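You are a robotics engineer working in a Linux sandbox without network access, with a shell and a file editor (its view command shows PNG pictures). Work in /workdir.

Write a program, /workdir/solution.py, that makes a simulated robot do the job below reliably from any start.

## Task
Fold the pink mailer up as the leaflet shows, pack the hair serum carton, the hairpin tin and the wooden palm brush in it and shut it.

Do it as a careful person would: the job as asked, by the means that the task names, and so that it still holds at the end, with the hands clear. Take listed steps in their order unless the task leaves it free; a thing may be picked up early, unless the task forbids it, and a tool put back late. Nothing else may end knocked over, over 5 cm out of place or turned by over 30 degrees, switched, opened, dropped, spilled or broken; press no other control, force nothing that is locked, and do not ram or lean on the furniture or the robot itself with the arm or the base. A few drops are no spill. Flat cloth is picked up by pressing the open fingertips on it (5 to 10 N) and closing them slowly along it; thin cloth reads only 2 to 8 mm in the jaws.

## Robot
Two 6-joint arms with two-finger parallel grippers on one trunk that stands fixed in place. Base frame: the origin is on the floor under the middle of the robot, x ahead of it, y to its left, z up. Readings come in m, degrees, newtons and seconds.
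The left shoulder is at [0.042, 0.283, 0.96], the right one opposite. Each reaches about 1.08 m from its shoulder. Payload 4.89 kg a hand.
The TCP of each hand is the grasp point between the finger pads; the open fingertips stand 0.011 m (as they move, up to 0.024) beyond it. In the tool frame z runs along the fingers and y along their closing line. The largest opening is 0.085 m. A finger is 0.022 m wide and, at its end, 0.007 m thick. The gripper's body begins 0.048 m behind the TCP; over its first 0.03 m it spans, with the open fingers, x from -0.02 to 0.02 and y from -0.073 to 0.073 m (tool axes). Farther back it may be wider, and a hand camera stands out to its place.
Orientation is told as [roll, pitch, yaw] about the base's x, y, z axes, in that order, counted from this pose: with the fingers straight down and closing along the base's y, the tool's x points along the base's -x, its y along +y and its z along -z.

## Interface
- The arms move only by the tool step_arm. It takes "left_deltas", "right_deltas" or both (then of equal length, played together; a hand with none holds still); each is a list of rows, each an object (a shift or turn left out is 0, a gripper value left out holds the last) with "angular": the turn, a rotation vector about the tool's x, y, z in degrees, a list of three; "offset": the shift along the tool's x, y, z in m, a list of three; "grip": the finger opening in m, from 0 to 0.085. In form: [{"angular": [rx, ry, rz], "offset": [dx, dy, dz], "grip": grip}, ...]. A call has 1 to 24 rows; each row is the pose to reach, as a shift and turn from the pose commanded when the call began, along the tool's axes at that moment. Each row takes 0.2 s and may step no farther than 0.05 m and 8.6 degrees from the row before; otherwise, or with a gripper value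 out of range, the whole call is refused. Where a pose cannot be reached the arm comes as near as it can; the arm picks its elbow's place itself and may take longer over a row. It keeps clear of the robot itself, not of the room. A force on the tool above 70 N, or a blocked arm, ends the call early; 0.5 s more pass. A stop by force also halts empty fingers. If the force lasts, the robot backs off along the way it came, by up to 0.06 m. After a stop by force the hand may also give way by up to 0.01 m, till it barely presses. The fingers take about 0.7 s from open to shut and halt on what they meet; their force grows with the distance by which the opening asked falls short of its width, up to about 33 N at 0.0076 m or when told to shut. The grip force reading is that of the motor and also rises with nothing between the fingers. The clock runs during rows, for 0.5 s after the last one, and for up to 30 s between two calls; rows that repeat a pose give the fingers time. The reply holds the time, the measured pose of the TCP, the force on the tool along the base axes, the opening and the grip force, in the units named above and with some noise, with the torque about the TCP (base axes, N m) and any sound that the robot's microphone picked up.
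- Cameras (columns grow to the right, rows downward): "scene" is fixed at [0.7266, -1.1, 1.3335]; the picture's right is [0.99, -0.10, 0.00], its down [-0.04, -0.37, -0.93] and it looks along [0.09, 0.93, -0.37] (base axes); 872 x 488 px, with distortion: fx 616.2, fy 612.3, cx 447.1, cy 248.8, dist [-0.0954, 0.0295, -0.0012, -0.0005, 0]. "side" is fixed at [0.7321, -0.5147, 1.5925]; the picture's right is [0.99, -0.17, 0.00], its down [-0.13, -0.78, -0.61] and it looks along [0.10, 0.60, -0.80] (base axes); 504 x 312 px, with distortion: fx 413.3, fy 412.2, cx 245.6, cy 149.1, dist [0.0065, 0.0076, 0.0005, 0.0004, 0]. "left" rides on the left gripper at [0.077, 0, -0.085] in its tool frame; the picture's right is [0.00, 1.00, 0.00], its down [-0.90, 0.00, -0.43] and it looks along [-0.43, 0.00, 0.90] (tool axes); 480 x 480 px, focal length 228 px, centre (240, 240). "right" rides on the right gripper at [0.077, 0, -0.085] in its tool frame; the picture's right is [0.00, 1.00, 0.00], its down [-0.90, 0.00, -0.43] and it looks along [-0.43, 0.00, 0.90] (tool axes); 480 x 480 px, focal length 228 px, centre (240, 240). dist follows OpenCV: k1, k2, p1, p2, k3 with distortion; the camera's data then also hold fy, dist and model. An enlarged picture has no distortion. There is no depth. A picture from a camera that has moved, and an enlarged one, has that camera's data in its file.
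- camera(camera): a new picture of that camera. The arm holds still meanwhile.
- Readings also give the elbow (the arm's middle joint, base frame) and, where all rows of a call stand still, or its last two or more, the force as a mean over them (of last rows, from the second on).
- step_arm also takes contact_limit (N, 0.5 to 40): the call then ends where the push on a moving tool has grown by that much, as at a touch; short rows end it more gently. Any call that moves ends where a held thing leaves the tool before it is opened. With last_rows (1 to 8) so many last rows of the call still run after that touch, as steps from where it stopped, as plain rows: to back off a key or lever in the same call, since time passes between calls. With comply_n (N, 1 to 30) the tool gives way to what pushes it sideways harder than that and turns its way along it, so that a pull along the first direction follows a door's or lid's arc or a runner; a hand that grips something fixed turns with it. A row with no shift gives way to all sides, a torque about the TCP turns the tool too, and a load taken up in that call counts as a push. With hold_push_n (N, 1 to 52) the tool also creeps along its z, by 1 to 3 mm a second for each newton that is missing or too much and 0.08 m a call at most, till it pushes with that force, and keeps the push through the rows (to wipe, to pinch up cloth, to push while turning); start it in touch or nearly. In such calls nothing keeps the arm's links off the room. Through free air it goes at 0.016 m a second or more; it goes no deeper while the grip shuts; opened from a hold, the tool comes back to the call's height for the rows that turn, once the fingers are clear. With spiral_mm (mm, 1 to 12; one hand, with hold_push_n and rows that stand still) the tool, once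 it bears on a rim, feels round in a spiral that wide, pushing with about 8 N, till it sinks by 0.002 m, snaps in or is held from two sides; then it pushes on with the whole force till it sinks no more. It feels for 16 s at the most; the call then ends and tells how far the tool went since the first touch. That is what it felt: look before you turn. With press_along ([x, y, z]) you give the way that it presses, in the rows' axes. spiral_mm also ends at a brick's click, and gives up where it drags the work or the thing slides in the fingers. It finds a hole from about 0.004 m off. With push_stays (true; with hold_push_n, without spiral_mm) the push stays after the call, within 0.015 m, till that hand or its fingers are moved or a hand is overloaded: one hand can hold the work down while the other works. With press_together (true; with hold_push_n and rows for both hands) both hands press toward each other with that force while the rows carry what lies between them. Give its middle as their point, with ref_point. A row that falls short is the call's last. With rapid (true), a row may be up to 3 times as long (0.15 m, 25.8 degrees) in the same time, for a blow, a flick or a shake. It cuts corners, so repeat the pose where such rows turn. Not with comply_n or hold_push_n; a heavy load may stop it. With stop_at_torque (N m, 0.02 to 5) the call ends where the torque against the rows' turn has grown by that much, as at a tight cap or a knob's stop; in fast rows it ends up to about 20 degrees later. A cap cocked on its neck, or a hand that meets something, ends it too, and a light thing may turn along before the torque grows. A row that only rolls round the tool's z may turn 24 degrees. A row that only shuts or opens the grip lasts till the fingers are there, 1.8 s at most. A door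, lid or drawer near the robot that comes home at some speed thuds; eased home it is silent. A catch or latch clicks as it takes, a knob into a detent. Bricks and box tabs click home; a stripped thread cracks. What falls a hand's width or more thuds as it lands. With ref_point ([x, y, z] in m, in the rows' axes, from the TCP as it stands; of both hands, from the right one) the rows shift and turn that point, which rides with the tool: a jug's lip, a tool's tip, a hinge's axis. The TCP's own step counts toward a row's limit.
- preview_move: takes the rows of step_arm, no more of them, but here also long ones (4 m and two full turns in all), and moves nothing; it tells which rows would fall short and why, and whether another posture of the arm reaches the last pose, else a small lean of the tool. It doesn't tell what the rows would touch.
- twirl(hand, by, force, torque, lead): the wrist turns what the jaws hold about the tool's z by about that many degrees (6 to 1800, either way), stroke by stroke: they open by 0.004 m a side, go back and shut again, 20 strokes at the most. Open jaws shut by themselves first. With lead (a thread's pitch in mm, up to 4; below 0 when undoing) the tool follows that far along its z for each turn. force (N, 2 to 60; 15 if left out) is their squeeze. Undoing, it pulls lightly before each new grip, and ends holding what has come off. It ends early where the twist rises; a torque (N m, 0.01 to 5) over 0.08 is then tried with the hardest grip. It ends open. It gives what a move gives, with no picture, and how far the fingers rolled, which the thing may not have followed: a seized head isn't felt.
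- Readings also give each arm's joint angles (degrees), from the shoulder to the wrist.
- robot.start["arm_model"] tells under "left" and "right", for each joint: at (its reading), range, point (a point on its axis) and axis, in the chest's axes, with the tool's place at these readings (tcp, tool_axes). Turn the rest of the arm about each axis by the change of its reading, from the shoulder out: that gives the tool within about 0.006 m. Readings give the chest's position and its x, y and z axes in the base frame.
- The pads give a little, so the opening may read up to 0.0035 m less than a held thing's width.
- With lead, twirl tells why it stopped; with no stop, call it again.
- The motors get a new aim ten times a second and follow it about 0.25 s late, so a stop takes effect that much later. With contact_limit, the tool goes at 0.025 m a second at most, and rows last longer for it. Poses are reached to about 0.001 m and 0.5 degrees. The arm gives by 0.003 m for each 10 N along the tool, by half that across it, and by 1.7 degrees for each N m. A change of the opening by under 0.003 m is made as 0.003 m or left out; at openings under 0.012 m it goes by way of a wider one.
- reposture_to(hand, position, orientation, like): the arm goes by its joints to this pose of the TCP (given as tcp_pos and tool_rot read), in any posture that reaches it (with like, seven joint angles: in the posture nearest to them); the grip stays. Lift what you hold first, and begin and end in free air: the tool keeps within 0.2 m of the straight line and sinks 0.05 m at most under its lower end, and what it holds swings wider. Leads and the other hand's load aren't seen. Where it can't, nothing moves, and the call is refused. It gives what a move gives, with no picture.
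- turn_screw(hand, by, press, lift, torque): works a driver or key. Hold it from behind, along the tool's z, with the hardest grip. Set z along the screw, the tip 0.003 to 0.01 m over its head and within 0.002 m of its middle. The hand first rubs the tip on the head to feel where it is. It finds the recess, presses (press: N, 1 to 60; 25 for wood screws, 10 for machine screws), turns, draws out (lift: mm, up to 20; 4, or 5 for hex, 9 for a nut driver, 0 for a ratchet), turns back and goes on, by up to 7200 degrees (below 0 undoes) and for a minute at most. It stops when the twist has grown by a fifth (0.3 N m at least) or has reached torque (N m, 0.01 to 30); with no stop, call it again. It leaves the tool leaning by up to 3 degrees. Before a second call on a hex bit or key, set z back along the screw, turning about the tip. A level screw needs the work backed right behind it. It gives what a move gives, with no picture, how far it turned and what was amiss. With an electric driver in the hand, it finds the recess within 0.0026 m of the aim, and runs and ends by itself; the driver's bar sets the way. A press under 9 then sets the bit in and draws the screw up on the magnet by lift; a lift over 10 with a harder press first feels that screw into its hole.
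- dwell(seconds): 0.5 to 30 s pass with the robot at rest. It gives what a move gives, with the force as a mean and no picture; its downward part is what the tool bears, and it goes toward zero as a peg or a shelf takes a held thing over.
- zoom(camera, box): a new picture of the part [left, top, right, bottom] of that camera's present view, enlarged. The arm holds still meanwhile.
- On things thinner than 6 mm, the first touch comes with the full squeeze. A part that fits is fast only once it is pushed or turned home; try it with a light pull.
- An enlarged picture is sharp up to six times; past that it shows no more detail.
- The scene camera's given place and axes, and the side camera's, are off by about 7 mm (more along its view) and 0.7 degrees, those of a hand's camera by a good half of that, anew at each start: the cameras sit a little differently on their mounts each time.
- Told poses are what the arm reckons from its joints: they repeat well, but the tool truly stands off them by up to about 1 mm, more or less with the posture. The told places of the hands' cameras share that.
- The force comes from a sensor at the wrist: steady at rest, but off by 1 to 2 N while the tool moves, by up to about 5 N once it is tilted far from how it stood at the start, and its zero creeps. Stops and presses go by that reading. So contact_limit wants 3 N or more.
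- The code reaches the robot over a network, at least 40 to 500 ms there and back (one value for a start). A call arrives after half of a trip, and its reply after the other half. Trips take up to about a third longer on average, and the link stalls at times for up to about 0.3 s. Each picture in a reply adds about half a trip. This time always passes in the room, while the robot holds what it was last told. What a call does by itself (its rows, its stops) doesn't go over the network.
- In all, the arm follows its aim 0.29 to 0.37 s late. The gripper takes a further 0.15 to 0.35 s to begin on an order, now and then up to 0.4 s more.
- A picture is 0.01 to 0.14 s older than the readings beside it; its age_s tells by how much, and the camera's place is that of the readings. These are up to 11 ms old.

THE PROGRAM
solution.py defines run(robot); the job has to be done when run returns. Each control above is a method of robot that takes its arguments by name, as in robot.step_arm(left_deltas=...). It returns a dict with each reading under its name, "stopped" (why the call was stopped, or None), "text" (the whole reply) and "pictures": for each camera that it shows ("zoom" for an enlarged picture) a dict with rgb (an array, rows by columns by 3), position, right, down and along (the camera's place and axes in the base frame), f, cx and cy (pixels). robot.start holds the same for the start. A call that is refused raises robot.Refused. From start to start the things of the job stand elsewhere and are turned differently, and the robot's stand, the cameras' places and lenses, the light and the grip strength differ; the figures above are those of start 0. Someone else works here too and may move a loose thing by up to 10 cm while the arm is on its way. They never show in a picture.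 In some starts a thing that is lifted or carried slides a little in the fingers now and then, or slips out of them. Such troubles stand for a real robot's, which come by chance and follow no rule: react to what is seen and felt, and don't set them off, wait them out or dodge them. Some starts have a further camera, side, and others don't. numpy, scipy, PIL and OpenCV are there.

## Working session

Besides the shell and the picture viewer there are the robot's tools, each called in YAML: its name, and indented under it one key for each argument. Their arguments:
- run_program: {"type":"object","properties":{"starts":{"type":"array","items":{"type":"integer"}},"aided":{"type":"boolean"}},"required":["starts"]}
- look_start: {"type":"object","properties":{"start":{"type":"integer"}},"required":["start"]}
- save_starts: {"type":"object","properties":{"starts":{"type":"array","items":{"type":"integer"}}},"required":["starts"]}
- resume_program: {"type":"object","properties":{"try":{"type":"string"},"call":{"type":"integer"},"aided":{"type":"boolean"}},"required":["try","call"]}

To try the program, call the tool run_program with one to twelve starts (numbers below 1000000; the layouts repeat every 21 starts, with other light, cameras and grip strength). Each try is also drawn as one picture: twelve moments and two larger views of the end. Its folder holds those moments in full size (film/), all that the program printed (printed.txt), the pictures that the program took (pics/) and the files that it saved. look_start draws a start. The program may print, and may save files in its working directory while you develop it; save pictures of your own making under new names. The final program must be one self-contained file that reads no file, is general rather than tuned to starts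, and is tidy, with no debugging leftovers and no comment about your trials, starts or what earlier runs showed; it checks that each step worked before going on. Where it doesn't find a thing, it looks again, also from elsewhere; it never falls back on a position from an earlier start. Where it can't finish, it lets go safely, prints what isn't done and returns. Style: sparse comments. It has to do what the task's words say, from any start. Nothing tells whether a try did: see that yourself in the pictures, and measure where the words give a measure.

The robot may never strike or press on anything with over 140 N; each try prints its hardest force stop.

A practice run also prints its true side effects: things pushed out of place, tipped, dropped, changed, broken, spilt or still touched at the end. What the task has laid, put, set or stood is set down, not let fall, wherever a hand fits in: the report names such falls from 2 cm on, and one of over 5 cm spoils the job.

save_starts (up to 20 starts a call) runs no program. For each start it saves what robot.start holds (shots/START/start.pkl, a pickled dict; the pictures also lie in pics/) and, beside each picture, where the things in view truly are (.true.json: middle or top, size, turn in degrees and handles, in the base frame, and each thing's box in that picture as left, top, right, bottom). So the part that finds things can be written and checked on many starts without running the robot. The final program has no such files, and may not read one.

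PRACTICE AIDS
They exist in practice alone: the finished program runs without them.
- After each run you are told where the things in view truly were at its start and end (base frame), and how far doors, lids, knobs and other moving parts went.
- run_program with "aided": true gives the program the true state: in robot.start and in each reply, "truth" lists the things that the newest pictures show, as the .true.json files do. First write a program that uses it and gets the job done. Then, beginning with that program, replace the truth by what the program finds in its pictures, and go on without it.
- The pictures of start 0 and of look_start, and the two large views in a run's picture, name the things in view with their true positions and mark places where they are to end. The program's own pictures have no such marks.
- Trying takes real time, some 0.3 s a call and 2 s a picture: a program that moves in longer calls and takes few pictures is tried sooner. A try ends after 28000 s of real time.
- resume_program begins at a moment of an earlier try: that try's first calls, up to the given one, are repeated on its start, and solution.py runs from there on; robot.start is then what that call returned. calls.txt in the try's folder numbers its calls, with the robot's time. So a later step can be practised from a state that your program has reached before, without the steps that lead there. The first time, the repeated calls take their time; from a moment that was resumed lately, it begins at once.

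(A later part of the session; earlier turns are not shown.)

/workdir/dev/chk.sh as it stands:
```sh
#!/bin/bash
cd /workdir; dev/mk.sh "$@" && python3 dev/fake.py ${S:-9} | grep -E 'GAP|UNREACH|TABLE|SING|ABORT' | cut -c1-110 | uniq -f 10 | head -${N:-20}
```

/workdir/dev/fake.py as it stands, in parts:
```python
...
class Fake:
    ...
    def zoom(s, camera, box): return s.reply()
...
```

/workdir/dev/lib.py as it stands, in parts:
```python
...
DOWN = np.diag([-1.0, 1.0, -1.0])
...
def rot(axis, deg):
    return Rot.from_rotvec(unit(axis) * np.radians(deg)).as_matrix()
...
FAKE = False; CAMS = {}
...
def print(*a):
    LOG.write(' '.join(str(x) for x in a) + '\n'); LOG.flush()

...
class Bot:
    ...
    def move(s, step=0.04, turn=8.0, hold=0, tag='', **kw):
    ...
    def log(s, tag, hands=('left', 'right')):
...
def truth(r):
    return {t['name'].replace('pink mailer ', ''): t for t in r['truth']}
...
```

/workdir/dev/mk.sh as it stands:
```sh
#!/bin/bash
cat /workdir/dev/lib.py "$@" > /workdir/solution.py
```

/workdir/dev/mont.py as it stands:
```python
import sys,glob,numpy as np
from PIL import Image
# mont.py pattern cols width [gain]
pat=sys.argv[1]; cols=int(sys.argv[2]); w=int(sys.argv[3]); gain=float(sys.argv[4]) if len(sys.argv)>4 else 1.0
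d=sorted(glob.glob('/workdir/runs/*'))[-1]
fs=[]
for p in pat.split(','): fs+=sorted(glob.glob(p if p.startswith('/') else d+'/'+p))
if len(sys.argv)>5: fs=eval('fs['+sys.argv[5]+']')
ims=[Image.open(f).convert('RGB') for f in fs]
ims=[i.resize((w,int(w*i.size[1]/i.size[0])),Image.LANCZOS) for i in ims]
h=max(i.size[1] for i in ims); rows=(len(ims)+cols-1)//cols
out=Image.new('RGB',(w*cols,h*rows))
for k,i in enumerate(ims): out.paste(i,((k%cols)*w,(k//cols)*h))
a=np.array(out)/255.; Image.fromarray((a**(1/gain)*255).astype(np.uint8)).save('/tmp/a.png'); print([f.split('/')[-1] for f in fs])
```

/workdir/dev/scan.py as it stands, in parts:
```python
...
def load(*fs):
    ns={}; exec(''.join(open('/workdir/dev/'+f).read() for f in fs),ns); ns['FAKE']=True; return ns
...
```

View /tmp/a.png

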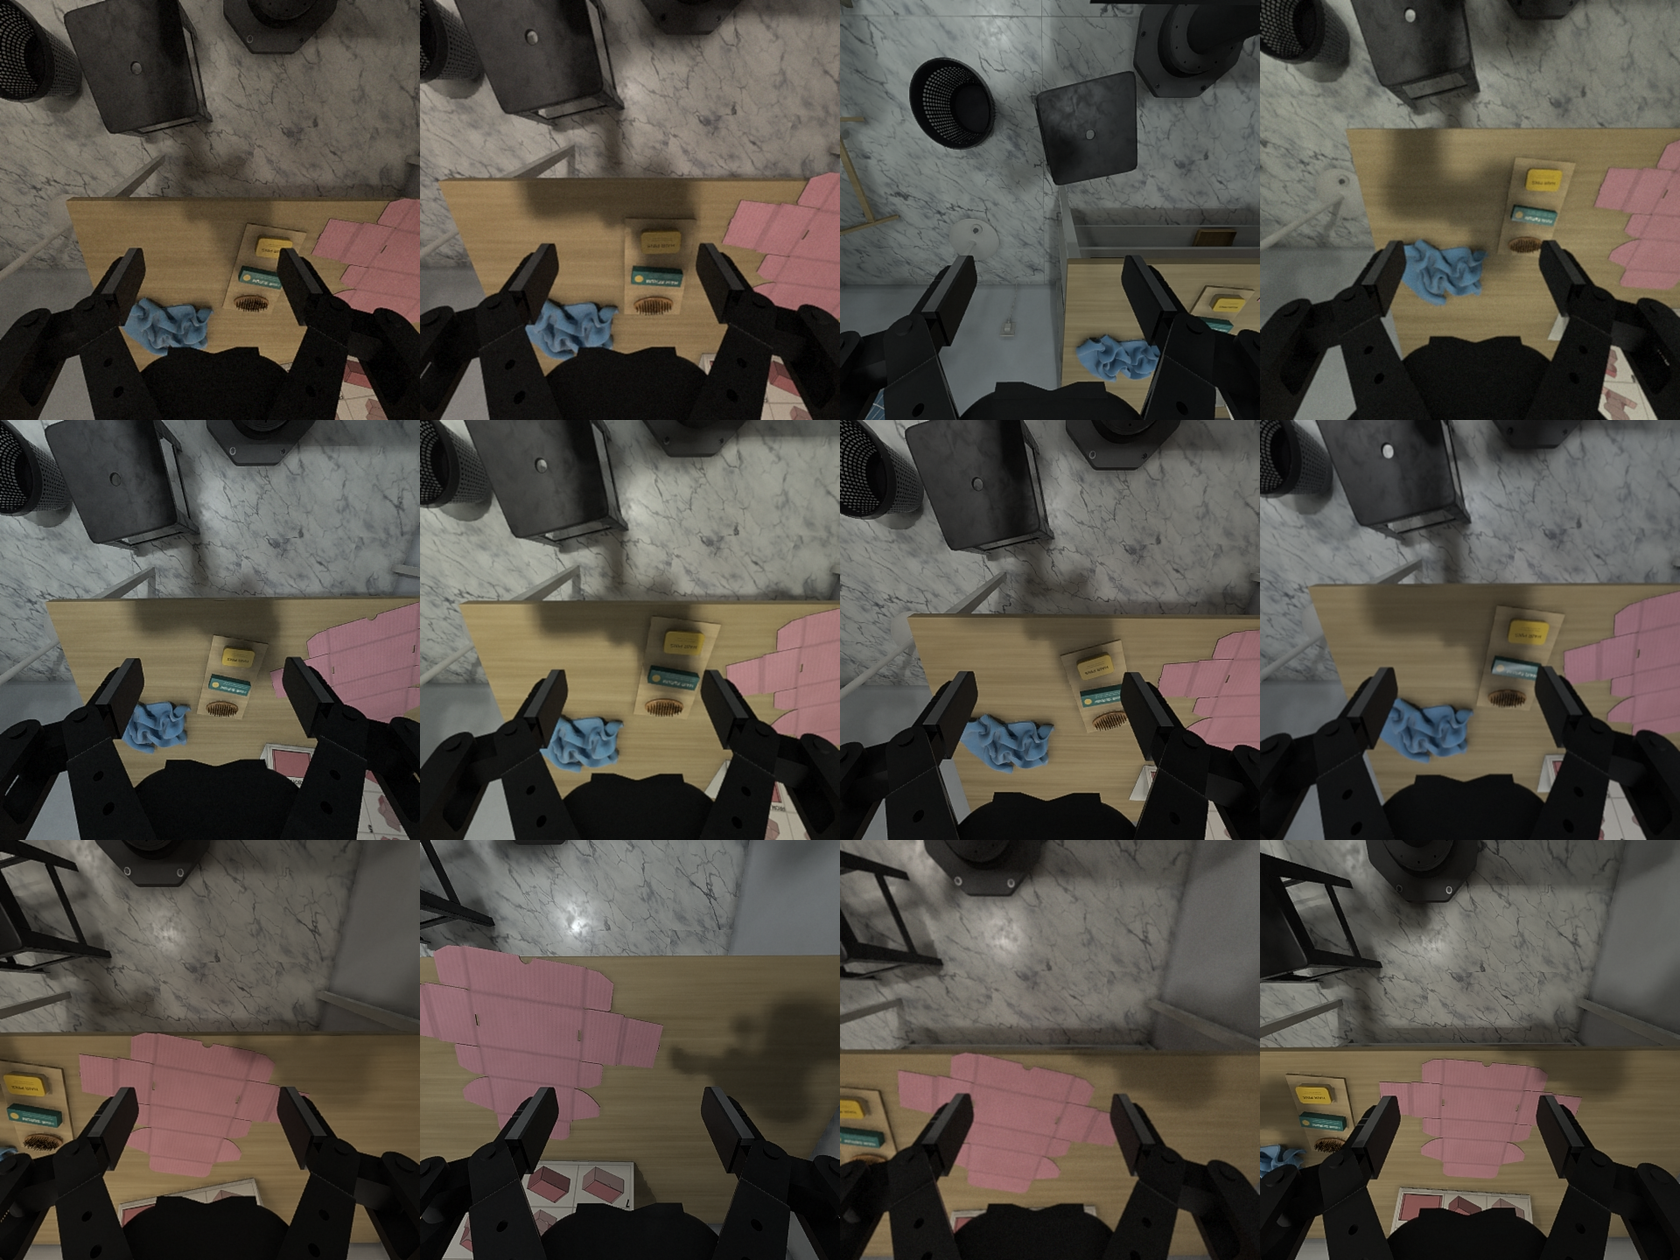

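```bash
cd /workdir && python3 - <<'E'
import pickle,numpy as np
for n in range(21):
    st=pickle.load(open(f'shots/{n}/start.pkl','rb'))
    print(n,[(k,round(c['f']),c['rgb'].shape[:2],c.get('model'),c.get('dist') is not None) for k,c in st['pictures'].items() if k in('left','right')], st['pictures']['scene'].get('model'), np.round(st['left_tool_rot']),np.round(st['right_tool_rot'])) if n%3==2 else 0
print({k:(v if k!='rgb' else 0) for k,v in st['pictures']['left'].items()})
E
cat > dev/c1.py <<'E'

def eye(target, lean, heading, roll, dist):
    R = rot(Z, heading) @ rot(Y, -lean) @ rot(Z, roll) @ DOWN
    return (np.asarray(target, float) - R @ [0.077 - 0.09 * dist, 0, dist - 0.085], R, 0.085)
PARK = {'left': (np.array([0.5, 0.42, 1.0]), DOWN, 0.085), 'right': (np.array([0.5, -0.3, 1.0]), DOWN, 0.085)}
def main(b):
    T = [0.81, 0.18, 0.74]
    b.move(**PARK, tag='park')
    for h, views in (('left', [(20, -10, 10, 0.38), (25, -70, -15, 0.36), (10, -40, 110, 0.34)]), ('right', [(35, 45, -45, 0.4), (30, 65, 15, 0.38), (35, 45, -115, 0.38)])):
        for v in views:
            b.move(**{h: eye(T, *v)}, hold=1, tag='view')
            b.robot.zoom(camera=h, box=[80, 0, 400, 320])
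        b.move(**{h: PARK[h]}, tag='park')
    b.move(right=eye([0.81, -0.17, 0.74], 0, 0, 90, 0.3), hold=1, tag='goods')
    b.robot.zoom(camera='right', box=[100, 10, 380, 290])
    if FAKE: return
    T = truth({**b.robot.zoom(camera='right', box=[0, 0, 480, 480])})
    for n in ('hair serum carton', 'hairpin tin', 'wooden palm brush'):
        t = T[n]; R = rot(Z, (t['yaw'] % 180)) @ DOWN
        b.move(right=(np.array(t['centre']) + [0, 0, 0.07], R, 0.075), hold=1, tag='goods')
        b.robot.zoom(camera='right', box=[140, 110, 340, 310])
    b.move(right=eye(t['centre'], 60, 20, 0, 0.25), hold=1, tag='goods')
    b.robot.zoom(camera='right', box=[180, 100, 300, 220])
E
dev/chk.sh dev/c1.py;  cut -c1-150 /tmp/log.txt | tail -50
```

```text
2 [('right', 228, (480, 480), None, False), ('left', 228, (480, 480), None, False)] radial [0. 0. 0.] [0. 0. 0.]
5 [('right', 228, (480, 480), None, False), ('left', 228, (480, 480), None, False)] radial [-0. -0. -0.] [0. 0. 0.]
8 [('right', 228, (480, 480), None, False), ('left', 228, (480, 480), None, False)] radial [-0.  0.  0.] [0. 0. 0.]
11 [('right', 228, (480, 480), None, False), ('left', 228, (480, 480), None, False)] radial [0. 0. 0.] [0. 0. 0.]
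14 [('right', 228, (480, 480), None, False), ('left', 228, (480, 480), None, False)] radial [0. 0. 0.] [0. 0. 0.]
17 [('right', 228, (480, 480), None, False), ('left', 228, (480, 480), None, False)] radial [0. 0. 0.] [0. 0. 0.]
20 [('right', 228, (480, 480), None, False), ('left', 228, (480, 480), None, False)] radial [ 0. -0. -0.] [ 0.  0. -0.]
{'position': array([0.4512, 0.1886, 1.0823]), 'right': array([2.9e-03, 1.0e+00, 9.0e-04]), 'down': array([ 0.9026, -0.0029,  0.4306]), 'along': array([ 4.306e-01, -4.000e-04, -9.026e-01]), 'f': 227.5, 'cx': 240.0, 'cy': 240.0, 'age_s': 0.043, 'rgb': 0}
[1] park |l F=[0 0 0] q=[-18  -6 117 111  90 -18] |r F=[0 0 0] q=[ -2  -4 115 111  90  -2]   
[2] view |l F=[0 0 0] q=[  7  23  86 129  89   7]   
[3] view |l F=[0 0 0] q=[ -5  28  81 115  66 -88]   
[4] view |l F=[0 0 0] q=[  1  32  74 114  84  71]   
[5] park |l F=[0 0 0] q=[-18  -6 117 111  90 -18]   
[6] view |r F=[0 0 0] q=[ 22  31  84 148  77  26]   
[7] view |r F=[0 0 0] q=[ 21  39  66 128  70 -55]   
[8] view |r F=[0 0 0] q=[ 20  31  91 155  76  94]   
[9] park |r F=[0 0 0] q=[ -2  -4 115 111  90  -2]   
[10] goods |r F=[0 0 0] q=[ 12  47  51  98  90 -78]   
```

run_program:
  starts: [1,5,16]
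  aided: true

```text
start 1: the program ran to its end; ended at 44 s after 26 calls; force stops 0; side effects: none; picture: runs/030_start1/film.png
truly, at the start (base frame, m): pink mailer middle [0.749, 0.179, 0.741], turned -100.0 degrees; hair serum carton middle [0.823, -0.19, 0.757], turned -95.0 degrees; pink mailer inside top [0.753, 0.179, 0.743], turned -100.0 degrees; hairpin tin middle [0.738, -0.189, 0.756], turned -88.0 degrees; wooden palm brush middle [0.908, -0.192, 0.757], turned -85.0 degrees; pink mailer left front ear middle [0.686, 0.31, 0.741], turned to -0.0 degrees (shut 90.0, open 0.0); pink mailer left wall top middle [0.778, 0.348, 0.741], turned to -0.0 degrees (shut 90.0, open 0.0); pink mailer left inner wall middle [0.784, 0.384, 0.741], turned to -0.0 degrees (shut 90.0, open 0.0); pink mailer left outer wall middle [0.772, 0.31, 0.741], turned to -0.0 degrees (shut 90.0, open 0.0); pink mailer left back ear middle [0.852, 0.281, 0.741], turned to 0.0 degrees (shut 90.0, open 0.0); pink mailer front wall middle [0.665, 0.194, 0.741], turned to 0.0 degrees (shut 90.0, open 0.0); goods board middle [0.823, -0.19, 0.744], turned -91.0 degrees; pink mailer right inner wall middle [0.714, -0.025, 0.741], turned to -0.0 degrees (shut 90.0, open 0.0); pink mailer back wall middle [0.834, 0.165, 0.741], turned to -0.0 degrees (shut 90.0, open 0.0); pink mailer right wall top middle [0.72, 0.011, 0.741], turned to -0.0 degrees (shut 90.0, open 0.0); pink mailer left lid wing middle [0.935, 0.261, 0.741], turned to 0.0 degrees (shut 90.0, open 0.0)
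truly, at the end (base frame, m): pink mailer middle [0.749, 0.179, 0.741], turned -100.0 degrees; hair serum carton middle [0.823, -0.19, 0.757], turned -95.0 degrees; pink mailer inside top [0.753, 0.179, 0.743], turned -100.0 degrees; hairpin tin middle [0.738, -0.189, 0.756], turned -88.0 degrees; wooden palm brush middle [0.908, -0.192, 0.757], turned -85.0 degrees; goods board middle [0.823, -0.19, 0.744], turned -91.0 degrees; pink mailer right inner wall middle [0.714, -0.025, 0.741], turned to -0.0 degrees (shut 90.0, open 0.0); hair towel middle [0.989, -0.393, 0.758], its own corners [[0.944, -0.27, 0.744], [1.063, -0.308, 0.743], [1.13, -0.418, 0.743], [0.932, -0.479, 0.743]], 34% lying open; pink mailer right wall top middle [0.72, 0.011, 0.741], turned to -0.0 degrees (shut 90.0, open 0.0); pink mailer right back ear middle [0.812, 0.049, 0.741], turned to 0.0 degrees (shut 90.0, open 0.0); pink mailer right lid wing middle [0.897, 0.04, 0.741], turned to 0.0 degrees (shut 90.0, open 0.0); pink mailer right outer wall middle [0.726, 0.048, 0.741], turned to -0.0 degrees (shut 90.0, open 0.0); pink mailer left front ear middle [0.686, 0.31, 0.741], turned to -0.0 degrees (shut 90.0, open 0.0); pink mailer right front ear middle [0.646, 0.078, 0.741], turned to -0.0 degrees (shut 90.0, open 0.0); pink mailer front wall middle [0.665, 0.194, 0.741], turned to 0.0 degrees (shut 90.0, open 0.0); pink mailer left inner wall middle [0.784, 0.384, 0.741], turned to -0.0 degrees (shut 90.0, open 0.0)
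truly, parts that move: pink mailer left front ear turns from 90 (shut) to 0 (open) degrees: -0 at the start, -0 to -0 on the way, -0 at the end; pink mailer left wall top turns from 90 (shut) to 0 (open) degrees: -0 at the start, -0 to -0 on the way, -0 at the end; pink mailer left inner wall turns from 90 (shut) to 0 (open) degrees: -0 at the start, -0 to -0 on the way, -0 at the end; pink mailer left outer wall turns from 90 (shut) to 0 (open) degrees: -0 at the start, -0 to -0 on the way, -0 at the end; pink mailer left back ear turns from 90 (shut) to 0 (open) degrees: 0 at the start, 0 to 0 on the way, 0 at the end; pink mailer front wall turns from 90 (shut) to 0 (open) degrees: 0 at the start, 0 to 0 on the way, 0 at the end; pink mailer right inner wall turns from 90 (shut) to 0 (open) degrees: -0 at the start, -0 to -0 on the way, -0 at the end; pink mailer back wall turns from 90 (shut) to 0 (open) degrees: -0 at the start, -0 to -0 on the way, -0 at the end

start 5: the program ran to its end; ended at 48 s after 26 calls; force stops 0; side effects: none; picture: runs/030_start5/film.png
truly, at the start (base frame, m): pink mailer middle [0.743, 0.19, 0.741], turned -75.0 degrees; hair serum carton middle [0.782, -0.166, 0.757], turned -102.0 degrees; pink mailer inside top [0.747, 0.191, 0.743], turned -75.0 degrees; hairpin tin middle [0.698, -0.155, 0.756], turned -95.0 degrees; wooden palm brush middle [0.866, -0.177, 0.757], turned -92.0 degrees; pink mailer left front ear middle [0.63, 0.281, 0.741], turned to -0.0 degrees (shut 90.0, open 0.0); pink mailer front wall middle [0.66, 0.167, 0.741], turned to -0.0 degrees (shut 90.0, open 0.0); goods board middle [0.782, -0.166, 0.744], turned -98.0 degrees; pink mailer left outer wall middle [0.708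, 0.318, 0.741], turned to -0.0 degrees (shut 90.0, open 0.0); pink mailer left wall top middle [0.698, 0.355, 0.741], turned to -0.0 degrees (shut 90.0, open 0.0); pink mailer right front ear middle [0.692, 0.054, 0.741], turned to -0.0 degrees (shut 90.0, open 0.0); pink mailer left inner wall middle [0.688, 0.391, 0.741], turned to -0.0 degrees (shut 90.0, open 0.0); pink mailer left back ear middle [0.793, 0.326, 0.741], turned to 0.0 degrees (shut 90.0, open 0.0); pink mailer back wall middle [0.826, 0.213, 0.741], turned to -0.0 degrees (shut 90.0, open 0.0); pink mailer right outer wall middle [0.778, 0.062, 0.741], turned to -0.0 degrees (shut 90.0, open 0.0); pink mailer right wall top middle [0.788, 0.025, 0.741], turned to -0.0 degrees (shut 90.0, open 0.0)
truly, at the end (base frame, m): pink mailer middle [0.743, 0.19, 0.741], turned -75.0 degrees; hair serum carton middle [0.782, -0.166, 0.757], turned -102.0 degrees; pink mailer inside top [0.747, 0.191, 0.743], turned -75.0 degrees; hairpin tin middle [0.698, -0.155, 0.756], turned -95.0 degrees; wooden palm brush middle [0.866, -0.177, 0.757], turned -92.0 degrees; goods board middle [0.782, -0.166, 0.744], turned -98.0 degrees; pink mailer right inner wall middle [0.798, -0.01, 0.741], turned to -0.0 degrees (shut 90.0, open 0.0); pink mailer right wall top middle [0.788, 0.025, 0.741], turned to -0.0 degrees (shut 90.0, open 0.0); pink mailer right front ear middle [0.692, 0.054, 0.741], turned to -0.0 degrees (shut 90.0, open 0.0); pink mailer right outer wall middle [0.778, 0.062, 0.741], turned to -0.0 degrees (shut 90.0, open 0.0); hair towel middle [0.989, -0.393, 0.758], its own corners [[0.944, -0.27, 0.744], [1.063, -0.308, 0.743], [1.13, -0.418, 0.743], [0.932, -0.479, 0.743]], 34% lying open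; pink mailer left inner wall middle [0.688, 0.391, 0.741], turned to -0.0 degrees (shut 90.0, open 0.0); pink mailer left front ear middle [0.63, 0.281, 0.741], turned to -0.0 degrees (shut 90.0, open 0.0); pink mailer left wall top middle [0.698, 0.355, 0.741], turned to -0.0 degrees (shut 90.0, open 0.0); pink mailer left outer wall middle [0.708, 0.318, 0.741], turned to -0.0 degrees (shut 90.0, open 0.0); pink mailer right back ear middle [0.856, 0.099, 0.741], turned to 0.0 degrees (shut 90.0, open 0.0)
truly, parts that move: pink mailer left front ear turns from 90 (shut) to 0 (open) degrees: -0 at the start, -0 to -0 on the way, -0 at the end; pink mailer front wall turns from 90 (shut) to 0 (open) degrees: -0 at the start, -0 to -0 on the way, -0 at the end; pink mailer left outer wall turns from 90 (shut) to 0 (open) degrees: -0 at the start, -0 to -0 on the way, -0 at the end; pink mailer left wall top turns from 90 (shut) to 0 (open) degrees: -0 at the start, -0 to -0 on the way, -0 at the end; pink mailer right front ear turns from 90 (shut) to 0 (open) degrees: -0 at the start, -0 to -0 on the way, -0 at the end; pink mailer left inner wall turns from 90 (shut) to 0 (open) degrees: -0 at the start, -0 to -0 on the way, -0 at the end; pink mailer left back ear turns from 90 (shut) to 0 (open) degrees: 0 at the start, 0 to 0 on the way, 0 at the end; pink mailer back wall turns from 90 (shut) to 0 (open) degrees: -0 at the start, -0 to -0 on the way, -0 at the end

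start 16: the program ran to its end; ended at 42 s after 26 calls; force stops 0; side effects: none; picture: runs/030_start16/film.png
truly, at the start (base frame, m): pink mailer middle [0.759, 0.21, 0.741], turned -126.0 degrees; hair serum carton middle [0.819, -0.153, 0.757], turned -75.0 degrees; pink mailer inside top [0.763, 0.208, 0.743], turned -126.0 degrees; hairpin tin middle [0.739, -0.181, 0.756], turned -68.0 degrees; wooden palm brush middle [0.899, -0.125, 0.757], turned -65.0 degrees; pink mailer left front ear middle [0.76, 0.355, 0.741], turned to -0.0 degrees (shut 90.0, open 0.0); pink mailer front wall middle [0.69, 0.261, 0.741], turned to 0.0 degrees (shut 90.0, open 0.0); pink mailer left outer wall middle [0.837, 0.318, 0.741], turned to -0.0 degrees (shut 90.0, open 0.0); pink mailer left wall top middle [0.859, 0.349, 0.741], turned to -0.0 degrees (shut 90.0, open 0.0); pink mailer left inner wall middle [0.881, 0.379, 0.741], turned to -0.0 degrees (shut 90.0, open 0.0); pink mailer right front ear middle [0.622, 0.165, 0.741], turned to -0.0 degrees (shut 90.0, open 0.0); pink mailer left back ear middle [0.897, 0.256, 0.741], turned to 0.0 degrees (shut 90.0, open 0.0); goods board middle [0.819, -0.153, 0.744], turned -71.0 degrees; pink mailer back wall middle [0.829, 0.16, 0.741], turned to -0.0 degrees (shut 90.0, open 0.0); pink mailer right outer wall middle [0.681, 0.103, 0.741], turned to -0.0 degrees (shut 90.0, open 0.0); pink mailer right wall top middle [0.659, 0.072, 0.741], turned to -0.0 degrees (shut 90.0, open 0.0)
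truly, at the end (base frame, m): pink mailer middle [0.759, 0.21, 0.741], turned -126.0 degrees; hair serum carton middle [0.819, -0.153, 0.757], turned -75.0 degrees; pink mailer inside top [0.763, 0.208, 0.743], turned -126.0 degrees; hairpin tin middle [0.739, -0.181, 0.756], turned -68.0 degrees; wooden palm brush middle [0.899, -0.125, 0.757], turned -65.0 degrees; goods board middle [0.819, -0.153, 0.744], turned -71.0 degrees; pink mailer right lid wing middle [0.831, 0.02, 0.741], turned to 0.0 degrees (shut 90.0, open 0.0); pink mailer right back ear middle [0.759, 0.065, 0.741], turned to 0.0 degrees (shut 90.0, open 0.0); pink mailer right inner wall middle [0.637, 0.042, 0.741], turned to -0.0 degrees (shut 90.0, open 0.0); pink mailer right wall top middle [0.659, 0.072, 0.741], turned to -0.0 degrees (shut 90.0, open 0.0); pink mailer tuck flap middle [0.963, 0.063, 0.741], turned to -0.0 degrees (shut 90.0, open 0.0); pink mailer right outer wall middle [0.681, 0.103, 0.741], turned to -0.0 degrees (shut 90.0, open 0.0); pink mailer lid middle [0.897, 0.11, 0.741], turned to -0.0 degrees (shut 90.0, open 0.0); hair towel middle [0.989, -0.393, 0.758], its own corners [[0.944, -0.27, 0.744], [1.063, -0.308, 0.743], [1.13, -0.418, 0.743], [0.932, -0.479, 0.743]], 34% lying open; pink mailer back wall middle [0.829, 0.16, 0.741], turned to -0.0 degrees (shut 90.0, open 0.0); pink mailer front wall middle [0.69, 0.261, 0.741], turned to 0.0 degrees (shut 90.0, open 0.0)
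truly, parts that move: pink mailer left front ear turns from 90 (shut) to 0 (open) degrees: -0 at the start, -0 to -0 on the way, -0 at the end; pink mailer front wall turns from 90 (shut) to 0 (open) degrees: 0 at the start, 0 to 0 on the way, 0 at the end; pink mailer left outer wall turns from 90 (shut) to 0 (open) degrees: -0 at the start, -0 to -0 on the way, -0 at the end; pink mailer left wall top turns from 90 (shut) to 0 (open) degrees: -0 at the start, -0 to -0 on the way, -0 at the end; pink mailer left inner wall turns from 90 (shut) to 0 (open) degrees: -0 at the start, -0 to -0 on the way, -0 at the end; pink mailer right front ear turns from 90 (shut) to 0 (open) degrees: -0 at the start, -0 to -0 on the way, -0 at the end; pink mailer left back ear turns from 90 (shut) to 0 (open) degrees: 0 at the start, 0 to 0 on the way, 0 at the end; pink mailer back wall turns from 90 (shut) to 0 (open) degrees: -0 at the start, -0 to -0 on the way, -0 at the end
```

```bash
cd /workdir && ls runs | tail -3; python3 dev/mont.py 'pics/*zoom.png' 4 450 1.2
```

```text
030_start1
030_start16
030_start5
['004_zoom.png', '006_zoom.png', '009_zoom.png', '013_zoom.png', '015_zoom.png', '018_zoom.png', '022_zoom.png', '023_zoom.png', '025_zoom.png', '027_zoom.png', '030_zoom.png', '032_zoom.png']
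```

View /tmp/a.png

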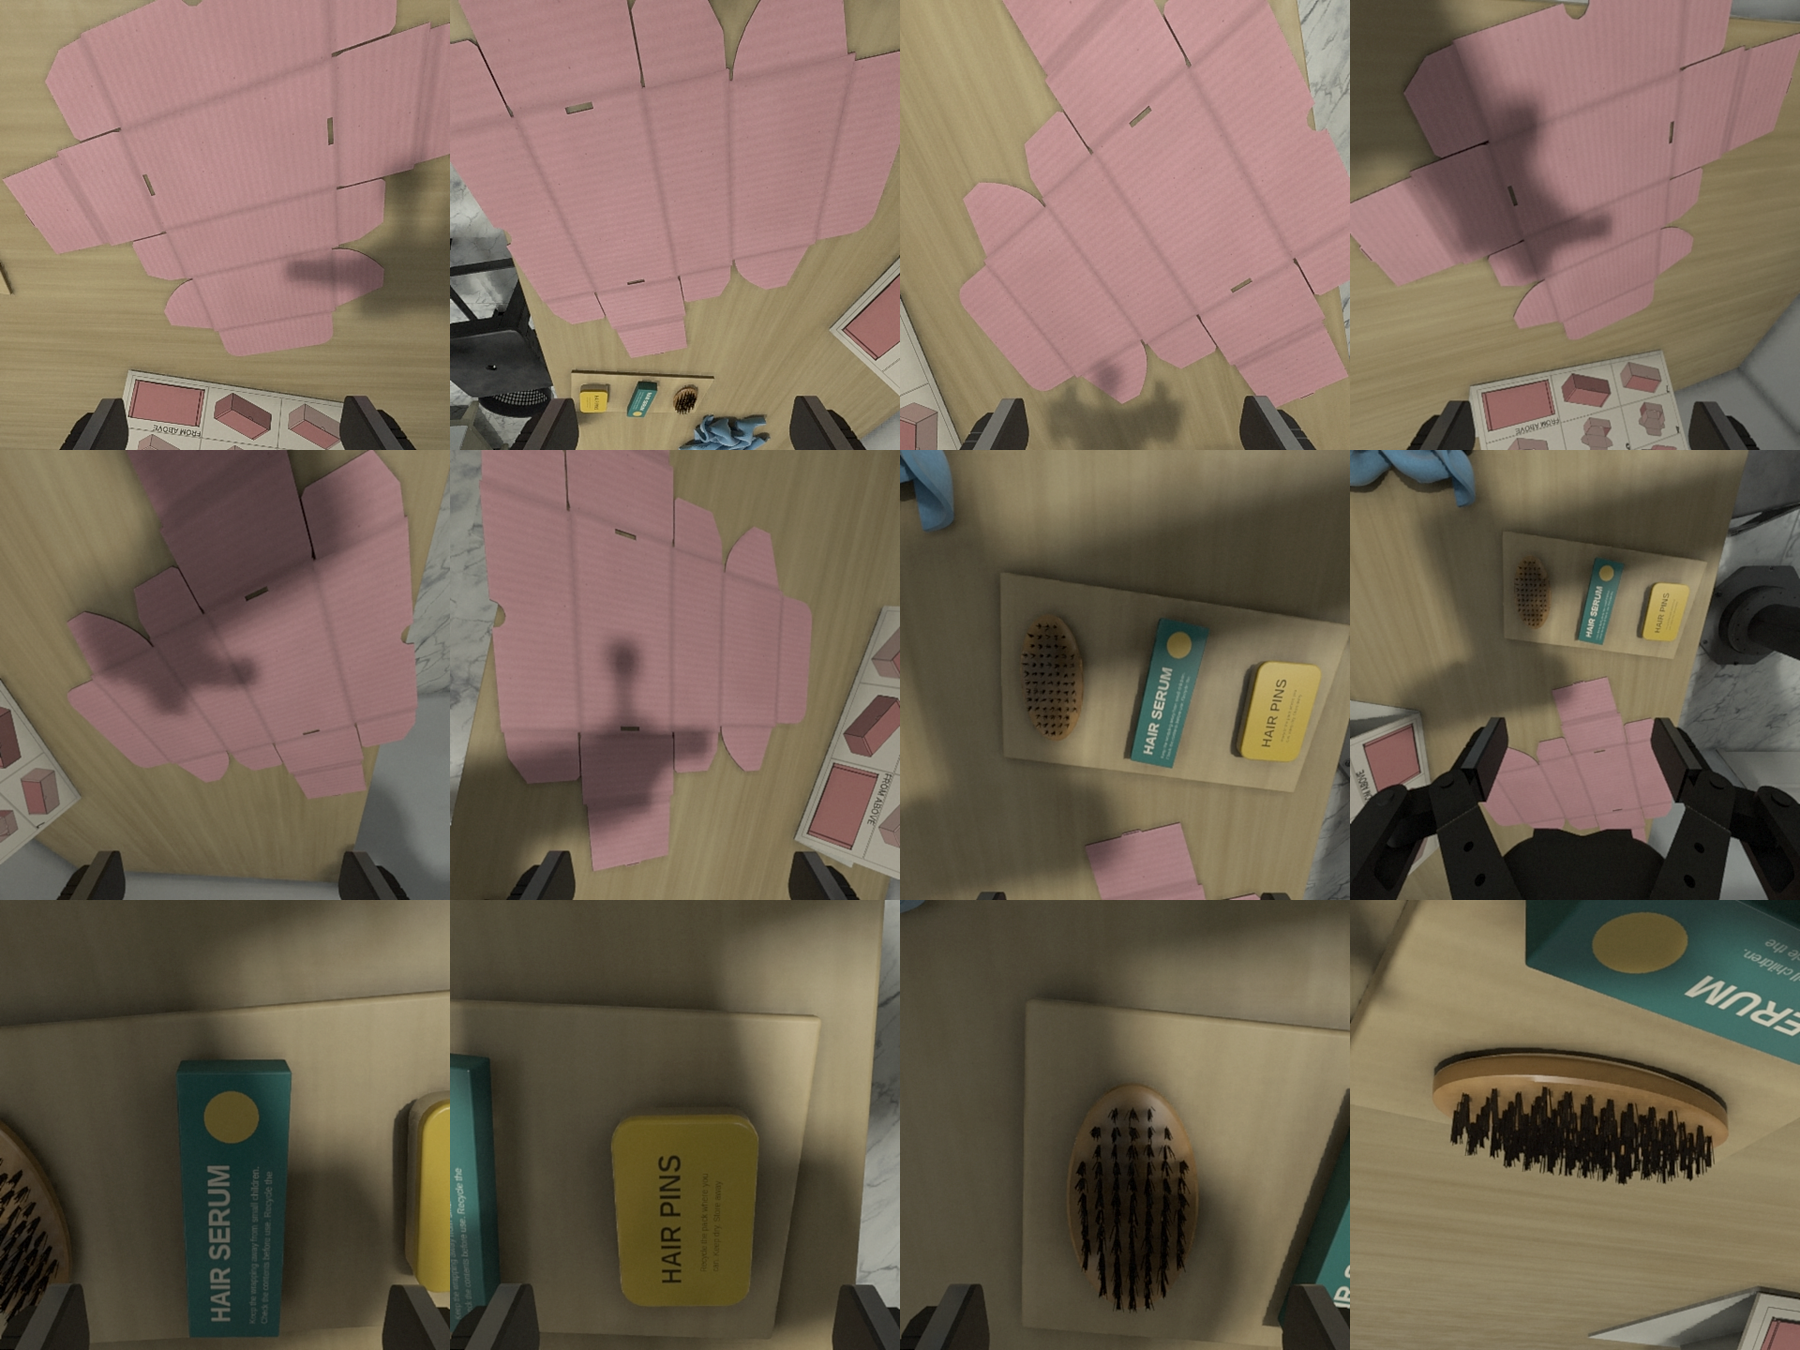

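```bash
cd /workdir && cat runs/030_start5/pics/004_zoom.json | tr -d ' \n' | cut -c1-600; echo; cat > dev/vis.py <<'E'

# ---------------------------------------------------------------- the mailer's shape
# Flat blank: u runs from the front wall toward the lid, v to the left. A panel's first corner lies on its crease.
TABLE = 0.74
CARD = 0.003
SIDE = {'left': 1, 'right': -1}


def oblong(u0, u1, v0, v1):
    return [(u0, v0), (u1, v0), (u1, v1), (u0, v1)]


def blank():
    panels = {'base': (None, (1, 0), oblong(-0.0515, 0.0515, -0.098, 0.098)),
              'front': ('base', (-1, 0), oblong(-0.0515, -0.12, -0.095, 0.095)),
              'back': ('base', (1, 0), oblong(0.0515, 0.121, -0.095, 0.095)),
              'lid': ('back', (1, 0), oblong(0.121, 0.2205, -0.087, 0.087)),
              'tuck': ('lid', (1, 0), oblong(0.2205, 0.283, -0.082, 0.082))}
    ear = np.array([(0.054, 0.095), (0.116, 0.095), (0.116, 0.12), (0.102, 0.141), (0.054, 0.141)])
    wing = [(0.123, 0.087), (0.214, 0.087), (0.19, 0.1455), (0.168, 0.1455), (0.146, 0.132), (0.131, 0.112)]
    for side, s in SIDE.items():
        for name, parent, outline in (('front ear', 'front', ear * (-1, 1)), ('back ear', 'back', ear), ('wing', 'lid', wing),
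                                      ('outer', 'base', oblong(-0.052, 0.052, 0.098, 0.167)),
                                      ('top', side + ' outer', oblong(-0.052, 0.052, 0.167, 0.174)),
                                      ('inner', side + ' top', [(-0.048, 0.174), (0.048, 0.174), (0.045, 0.24), (-0.045, 0.24)])):
            panels[f'{side} {name}'] = (parent, (0, s), np.array(outline) * (1, s))
    return panels


class Panel:
    def __init__(self, parent, outward, outline):
        self.parent = parent
        self.corners = np.column_stack([outline, np.zeros(len(outline))])
        self.axis = np.cross([*outward, 0], Z)
        sides = np.roll(self.corners, -1, 0) - self.corners
        lengths = np.linalg.norm(sides, axis=1)
        self.normals = np.cross(sides, Z) / lengths[:, None] * np.sign(np.cross(sides[0], sides[1])[2])
        self.offsets = (self.normals * self.corners).sum(1)
        self.side, along = np.array([(i, d / n) for i, n in enumerate(lengths) for d in np.arange(0.004, n - 0.003, 0.005)]).T
        self.side = self.side.astype(int)
        self.rim = self.corners[self.side] + sides[self.side] * along[:, None]
        self.out = self.normals[self.side]
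        self.crease = np.zeros(len(self.rim), bool)

    def holds(self, points):
        return (points @ self.normals.T < self.offsets).all(-1)


PANELS = {name: Panel(*shape) for name, shape in blank().items()}
for _panel in PANELS.values():
    if _panel.parent:
        for _a, _b in ((_panel, PANELS[_panel.parent]), (PANELS[_panel.parent], _panel)):
            _a.crease |= _b.holds(_a.rim + 0.001 * _a.out)
FLAT = {name: 0.0 for name in PANELS if name != 'base'}


def placed(state):
    """Rotation and shift of each panel, from blank coordinates to the base frame."""
    out = {'base': (rot(Z, state['yaw']), np.array([state['x'], state['y'], TABLE + CARD / 2]))}
    for name, panel in PANELS.items():
        if panel.parent:
            R, t = out[panel.parent]
            Q = rot(panel.axis, state[name])
            out[name] = (R @ Q, t + R @ (panel.corners[0] - Q @ panel.corners[0]))
    return out


def first_hit(places, eye, points):
    """How far along the rays from eye to points (1 at the points) the card is first met."""
    nearest = np.full(len(points), np.inf)
    for name, (R, t) in places.items():
        start, rays = (eye - t) @ R, (points - eye) @ R
        k = -start[2] / np.where(np.abs(rays[:, 2]) < 1e-9, 1e-9, rays[:, 2])
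        hit = (k > 0) & PANELS[name].holds(start + k[:, None] * rays)
        nearest[hit] = np.minimum(nearest[hit], k[hit])
    return nearest


# ---------------------------------------------------------------- pictures
def sample(image, pixels):
    return map_coordinates(image, [pixels[..., 1] - 0.5, pixels[..., 0] - 0.5], order=1, cval=np.nan)


class View:
    def __init__(self, picture, camera, error=np.zeros(6)):
        self.camera = camera
        self.f, self.centre = picture['f'], np.array([picture['cx'], picture['cy']])
        self.told = np.array(picture['position']), np.array([picture[k] for k in ('right', 'down', 'along')]).T
        self.correct(error)
        self.rgb = cv2.GaussianBlur(picture['rgb'].astype(np.float32), (0, 0), 0.8)
        r, g, b = np.log(self.rgb + 10).transpose(2, 0, 1)
        self.redness, self.blueness, self.light = r - g, b - g, self.rgb.max(2)
        self.pinkness = self.redness + 0.6 * self.blueness
        self.pink = np.clip((self.pinkness - 0.23) / 0.12, -1, 1)

    def correct(self, error):
        """error: the camera's shift (m) and turn (radians) on its mount, in its own axes."""
        position, axes = self.told
        self.eye, self.axes = position + axes @ error[:3], axes @ Rot.from_rotvec(error[3:]).as_matrix()

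    def project(self, points):
        q = (points - self.eye) @ self.axes
        return self.centre + self.f * q[..., :2] / np.maximum(q[..., 2:], 1e-3)


def edges(view, state):
    """Points of the card's outline where this view should show pink meeting something else."""
    places = placed(state)
    names, local, points, outward, tangent, cut = [], [], [], [], [], []
    for name, panel in PANELS.items():
        R, t = places[name]
        rays = panel.rim - (view.eye - t) @ R
        rays /= np.linalg.norm(rays, axis=1, keepdims=True)
        along = np.cross(Z, panel.out)
        across = np.cross(along, rays)
        across *= np.sign((across * panel.out).sum(1, keepdims=True)) / np.linalg.norm(across, axis=1, keepdims=True)
        rim = panel.rim + CARD / 2 * np.where(panel.crease[:, None], across, -np.sign(rays[:, 2:]) * Z)
        keep = np.abs(rays[:, 2]) > 0.15
        names += [name] * keep.sum()
        for store, value in ((local, rim), (points, rim @ R.T + t), (outward, across @ R.T), (tangent, along @ R.T),
                             (cut, ~panel.crease & ((rays * panel.out).sum(1) < -0.6))):
            store.append(value[keep])
    names = np.array(names)
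    local, points, outward, tangent, cut = map(np.concatenate, (local, points, outward, tangent, cut))
    distance = np.linalg.norm(points - view.eye, axis=1)
    seen = (first_hit(places, view.eye, points) > 1 - 0.002 / distance)
    beyond = first_hit(places, view.eye, points + 0.005 * outward)
    skyline = np.isinf(beyond)
    pixels = view.project(points)
    keep = seen & (skyline | cut & (beyond > 1 + 0.01 / distance)) & ((pixels > 3) & (pixels < np.array(view.pink.shape[::-1]) - 3)).all(1)
    normal = (view.project(points + 0.001 * tangent) - pixels) @ [[0, 1], [-1, 0]]
    normal /= np.linalg.norm(normal, axis=1, keepdims=True)
    per_metre = 1000 * (normal * (view.project(points + 0.001 * outward) - pixels)).sum(1)
    normal *= np.sign(per_metre)[:, None]
    return {k: v[keep] for k, v in dict(names=names, local=local, points=points, outward=outward, skyline=skyline,
                                        pixels=pixels, normal=normal, per_metre=np.abs(per_metre)).items()}


def match(view, edge, span):
    """Distance (m) along each edge normal to the nearest place where pink ends; nan where there is none."""
    steps = np.arange(-span - 0.002, span + 0.002, 0.0004)
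    pixels = edge['pixels'][:, None] + (edge['normal'] * edge['per_metre'][:, None])[:, None] * steps[:, None]
    profile = sample(view.pinkness, pixels)
    inner, outer = profile[:, :-10], profile[:, 10:]
    level = np.clip((inner + outer) / 2, 0.12, 0.3)
    here, after = profile[:, 5:-5] - level, profile[:, 6:-4] - level
    ends = (here > 0) & (after <= 0) & (inner > 0.27) & (inner - np.minimum(outer, profile[:, 8:-2]) > 0.2)
    found = np.where(ends, steps[5:-5] + 0.0004 * here / np.maximum(here - after, 1e-6), np.inf)
    best = found[np.arange(len(found)), np.abs(found).argmin(1)]
    return np.where(np.isfinite(best), best, np.nan)


def fit(views, state, slack, errors=None, spans=(0.012, 0.008, 0.005, 0.003, 0.002)):
    """Moves the entries of state named in slack (value: how far each may be off) onto the pictures' edges.
    With errors (per camera), the cameras' mounting errors are fitted too."""
    keys, cameras = list(slack), list(errors or ())
    sigma = np.array([slack[k] for k in keys] + ([0.004] * 3 + [0.008] * 3) * len(cameras))
    prior = np.concatenate([[state[k] for k in keys], np.zeros(6 * len(cameras))])

    def unpack(z):
        values = prior + sigma * z
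        for camera, error in zip(cameras, values[len(keys):].reshape(-1, 6)):
            errors[camera] = error
            for view in views:
                if view.camera == camera:
                    view.correct(error)
        return {**state, **dict(zip(keys, values))}

    def misses(z):
        places, out = placed(unpack(z)), []
        for view, edge, shift in pairs:
            R, t = (np.array([places[n][i] for n in edge['names']]).reshape(-1, *shape) for i, shape in ((0, (3, 3)), (1, (3,))))
            pixels = view.project((R @ edge['local'][..., None])[..., 0] + t)
            out.append(((pixels - edge['pixels']) * edge['normal']).sum(1) / edge['per_metre'] - shift)
        return np.concatenate(out)

    z = np.zeros(len(sigma))
    for span in spans:
        now, pairs = unpack(z), []
        for view in views:
            edge = edges(view, now)
            shift = match(view, edge, span)
            pairs.append((view, {k: v[~np.isnan(shift)] for k, v in edge.items()}, shift[~np.isnan(shift)]))
        miss = misses(z)
        J = np.column_stack([(misses(z + 1e-3 * d) - miss) / 1e-3 for d in np.eye(len(z))])
        step = np.zeros(len(z))
        for _ in range(6):
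            weight = 0.003 ** -2 / (1 + ((miss + J @ step) / (span / 3)) ** 2)
            step = -np.linalg.solve(J.T * weight @ J + np.eye(len(z)), J.T * weight @ miss + z)
        z += step
    return unpack(z)
E
cat > dev/tv.py <<'E'
import sys, json, glob, os, time, numpy as np, cv2
from PIL import Image
from scipy.ndimage import map_coordinates
from scipy.spatial.transform import Rotation as Rot
X, Y, Z = np.eye(3)
def unit(v): v = np.asarray(v, float); return v / np.linalg.norm(v)
def rot(axis, deg): return cv2.Rodrigues(unit(axis) * np.radians(deg))[0]
exec(open('/workdir/dev/vis.py').read())
def pic(f):
    d = json.load(open(f.replace('.png', '.json'))); d['rgb'] = np.array(Image.open(f).convert('RGB')); return d
def things(n):
    T = {}
    for f in glob.glob(f'/workdir/shots/{n % 21}/pics/*.true.json'):
        for t in json.load(open(f))['things']: T[t['name']] = t
    return T
def draw(view, st, span=0.003, k=1.5):
    im = cv2.resize((255 * (view.rgb / 255) ** 0.8).astype(np.uint8), None, fx=k, fy=k, interpolation=cv2.INTER_CUBIC)
    e = edges(view, st); m = match(view, e, span)
    for p, d in zip(e['pixels'], m):
        cv2.circle(im, tuple(int(x) for x in p * k * 8), 10, (255, 0, 0) if np.isnan(d) else (0, 255, 0) if abs(d) < 0.001 else (0, 0, 255), -1, cv2.LINE_AA, 3)
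    return im
def sheet(ims, cols, f='/tmp/a.png'):
    h, w = max(i.shape[0] for i in ims), max(i.shape[1] for i in ims); out = np.zeros((h * ((len(ims) + cols - 1) // cols), w * cols, 3), np.uint8)
    for i, im in enumerate(ims): out[i // cols * h:i // cols * h + im.shape[0], i % cols * w:i % cols * w + im.shape[1]] = im
    Image.fromarray(out).save(f)
E
cat > /tmp/t1.py <<'E'
exec(open('/workdir/dev/tv.py').read())
acc={}
for n in (1,5,16):
    fs=sorted(glob.glob(f'/workdir/runs/030_start{n}/pics/*zoom.png'))[:6]
    views=[View(pic(f),h) for f,h in zip(fs,['left']*3+['right']*3)]
    m=things(n)['pink mailer']; st={**FLAT,'x':m['centre'][0],'y':m['centre'][1],'yaw':m['yaw']+90}
    err={'left':0,'right':0}; t=time.time()
    s=fit(views,st,{'x':.02,'y':.02,'yaw':5},err)
    print(n,[round((s[k]-st[k])*f,2) for k,f in (('x',1000),('y',1000),('yaw',1))],{k:np.round(np.r_[v[:3]*1000,np.degrees(v[3:])],2).tolist() for k,v in err.items()},round(time.time()-t,2))
    for v in views:
        e=edges(v,s); d=match(v,e,0.005); print('  ',len(d),np.mean(~np.isnan(d)).round(2),(np.nanmedian(np.abs(d))*1000).round(2),end='')
        for nm,l,dd in zip(e['names'],e['local'],d):
            P=PANELS[nm]; i=P.side[np.linalg.norm(P.rim[:,:2]-l[:2],axis=1).argmin()]; acc.setdefault((str(nm),int(i)),[]).append(dd)
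    print()
print(' '.join(f'{k[0]}{k[1]}:{np.nanmedian(v)*1000:.1f}({np.mean(~np.isnan(v)):.1f})' for k,v in sorted(acc.items()) if len(v)>8))
# mean ortho picture
res=0.0004; us=np.arange(0.295,-0.13,-res); vs=np.arange(0.255,-0.02,-res); R,t=placed(s)['base']
P=(us[:,None,None]*X+vs[None,:,None]*Y+0.0015*Z)@R.T+t
im=np.nanmedian([np.stack([sample(v.rgb[...,c],v.project(P)) for c in range(3)],-1) for v in views],0)
im=np.ascontiguousarray((255*(np.nan_to_num(im)/255)**0.7).astype(np.uint8))
for p in PANELS.values(): cv2.polylines(im,[np.int32(np.c_[(0.255-p.corners[:,1])/res,(0.295-p.corners[:,0])/res]*8)],True,(0,0,255),1,cv2.LINE_AA,3)
sheet([np.ascontiguousarray(np.rot90(cv2.resize(im,None,fx=1.5,fy=1.5)))],1)
E
python3 -W ignore /tmp/t1.py
```

```text
{"position":[0.6501,0.2017,1.0855],"right":[0.0067,0.9985,-0.055],"down":[0.7075,0.0342,0.706],"along":[0.7067,-0.0437,-0.7061],"f":341.3,"cx":240.0,"cy":360.0,"age_s":0.044}

1 [np.float64(0.48), np.float64(0.23), np.float64(0.25)] {'left': [-0.04, -1.73, 4.61, -0.12, 0.06, 0.18], 'right': [1.81, 0.35, -0.4, 0.21, 0.37, -0.21]} 0.26
   230 0.9 0.73   268 0.91 0.53   260 0.92 0.55   265 0.92 0.44   269 0.94 0.49   290 0.9 0.49
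5 [np.float64(0.33), np.float64(0.29), np.float64(0.61)] {'left': [-1.19, -1.58, -4.7, -0.07, -0.02, -0.0], 'right': [-2.16, -3.48, -2.89, -0.15, -0.19, -0.34]} 0.24
   251 0.47 0.71   211 0.42 1.2   261 0.65 0.72   282 0.44 0.5   292 0.46 0.51   266 0.47 0.61
16 [np.float64(-0.68), np.float64(-0.24), np.float64(0.36)] {'left': [1.53, -1.34, 1.34, -0.36, -0.0, -0.0], 'right': [2.52, -3.1, -2.74, 0.34, -0.08, -0.13]} 0.26
   259 0.88 0.48   256 0.89 0.76   261 0.91 0.54   269 0.57 0.41   262 0.63 0.63   296 0.76 0.54
back2:0.3(0.1) front1:-0.2(0.8) front2:nan(0.0) left back ear1:1.0(0.8) left back ear2:-0.3(0.8) left back ear3:0.5(0.8) left front ear1:0.9(0.9) left front ear2:-0.5(0.8) left front ear3:0.5(0.9) left inner1:0.5(0.7) left inner2:0.0(0.7) left inner3:0.5(0.7) left outer1:0.8(0.7) left outer2:0.1(0.1) left outer3:0.8(0.7) left top2:-0.1(0.1) left wing1:0.2(0.9) left wing2:0.5(0.7) left wing3:1.3(0.8) left wing4:0.5(0.8) left wing5:2.1(0.6) lid0:0.6(0.2) lid1:-0.5(0.3) lid2:0.2(0.3) right back ear1:1.0(0.8) right back ear2:-0.3(0.8) right back ear3:0.5(0.8) right front ear1:0.9(0.8) right front ear2:-0.3(0.8) right front ear3:0.5(0.8) right inner1:0.8(0.7) right inner2:0.1(0.4) right inner3:0.5(0.7) right outer1:0.8(0.8) right outer3:0.7(0.9) right top2:nan(0.0) right wing1:0.2(0.8) right wing2:0.6(0.7) right wing3:1.4(0.9) right wing4:0.8(0.8) right wing5:2.2(0.5) tuck0:0.1(0.6) tuck1:-0.8(0.8) tuck2:0.0(0.7)
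```

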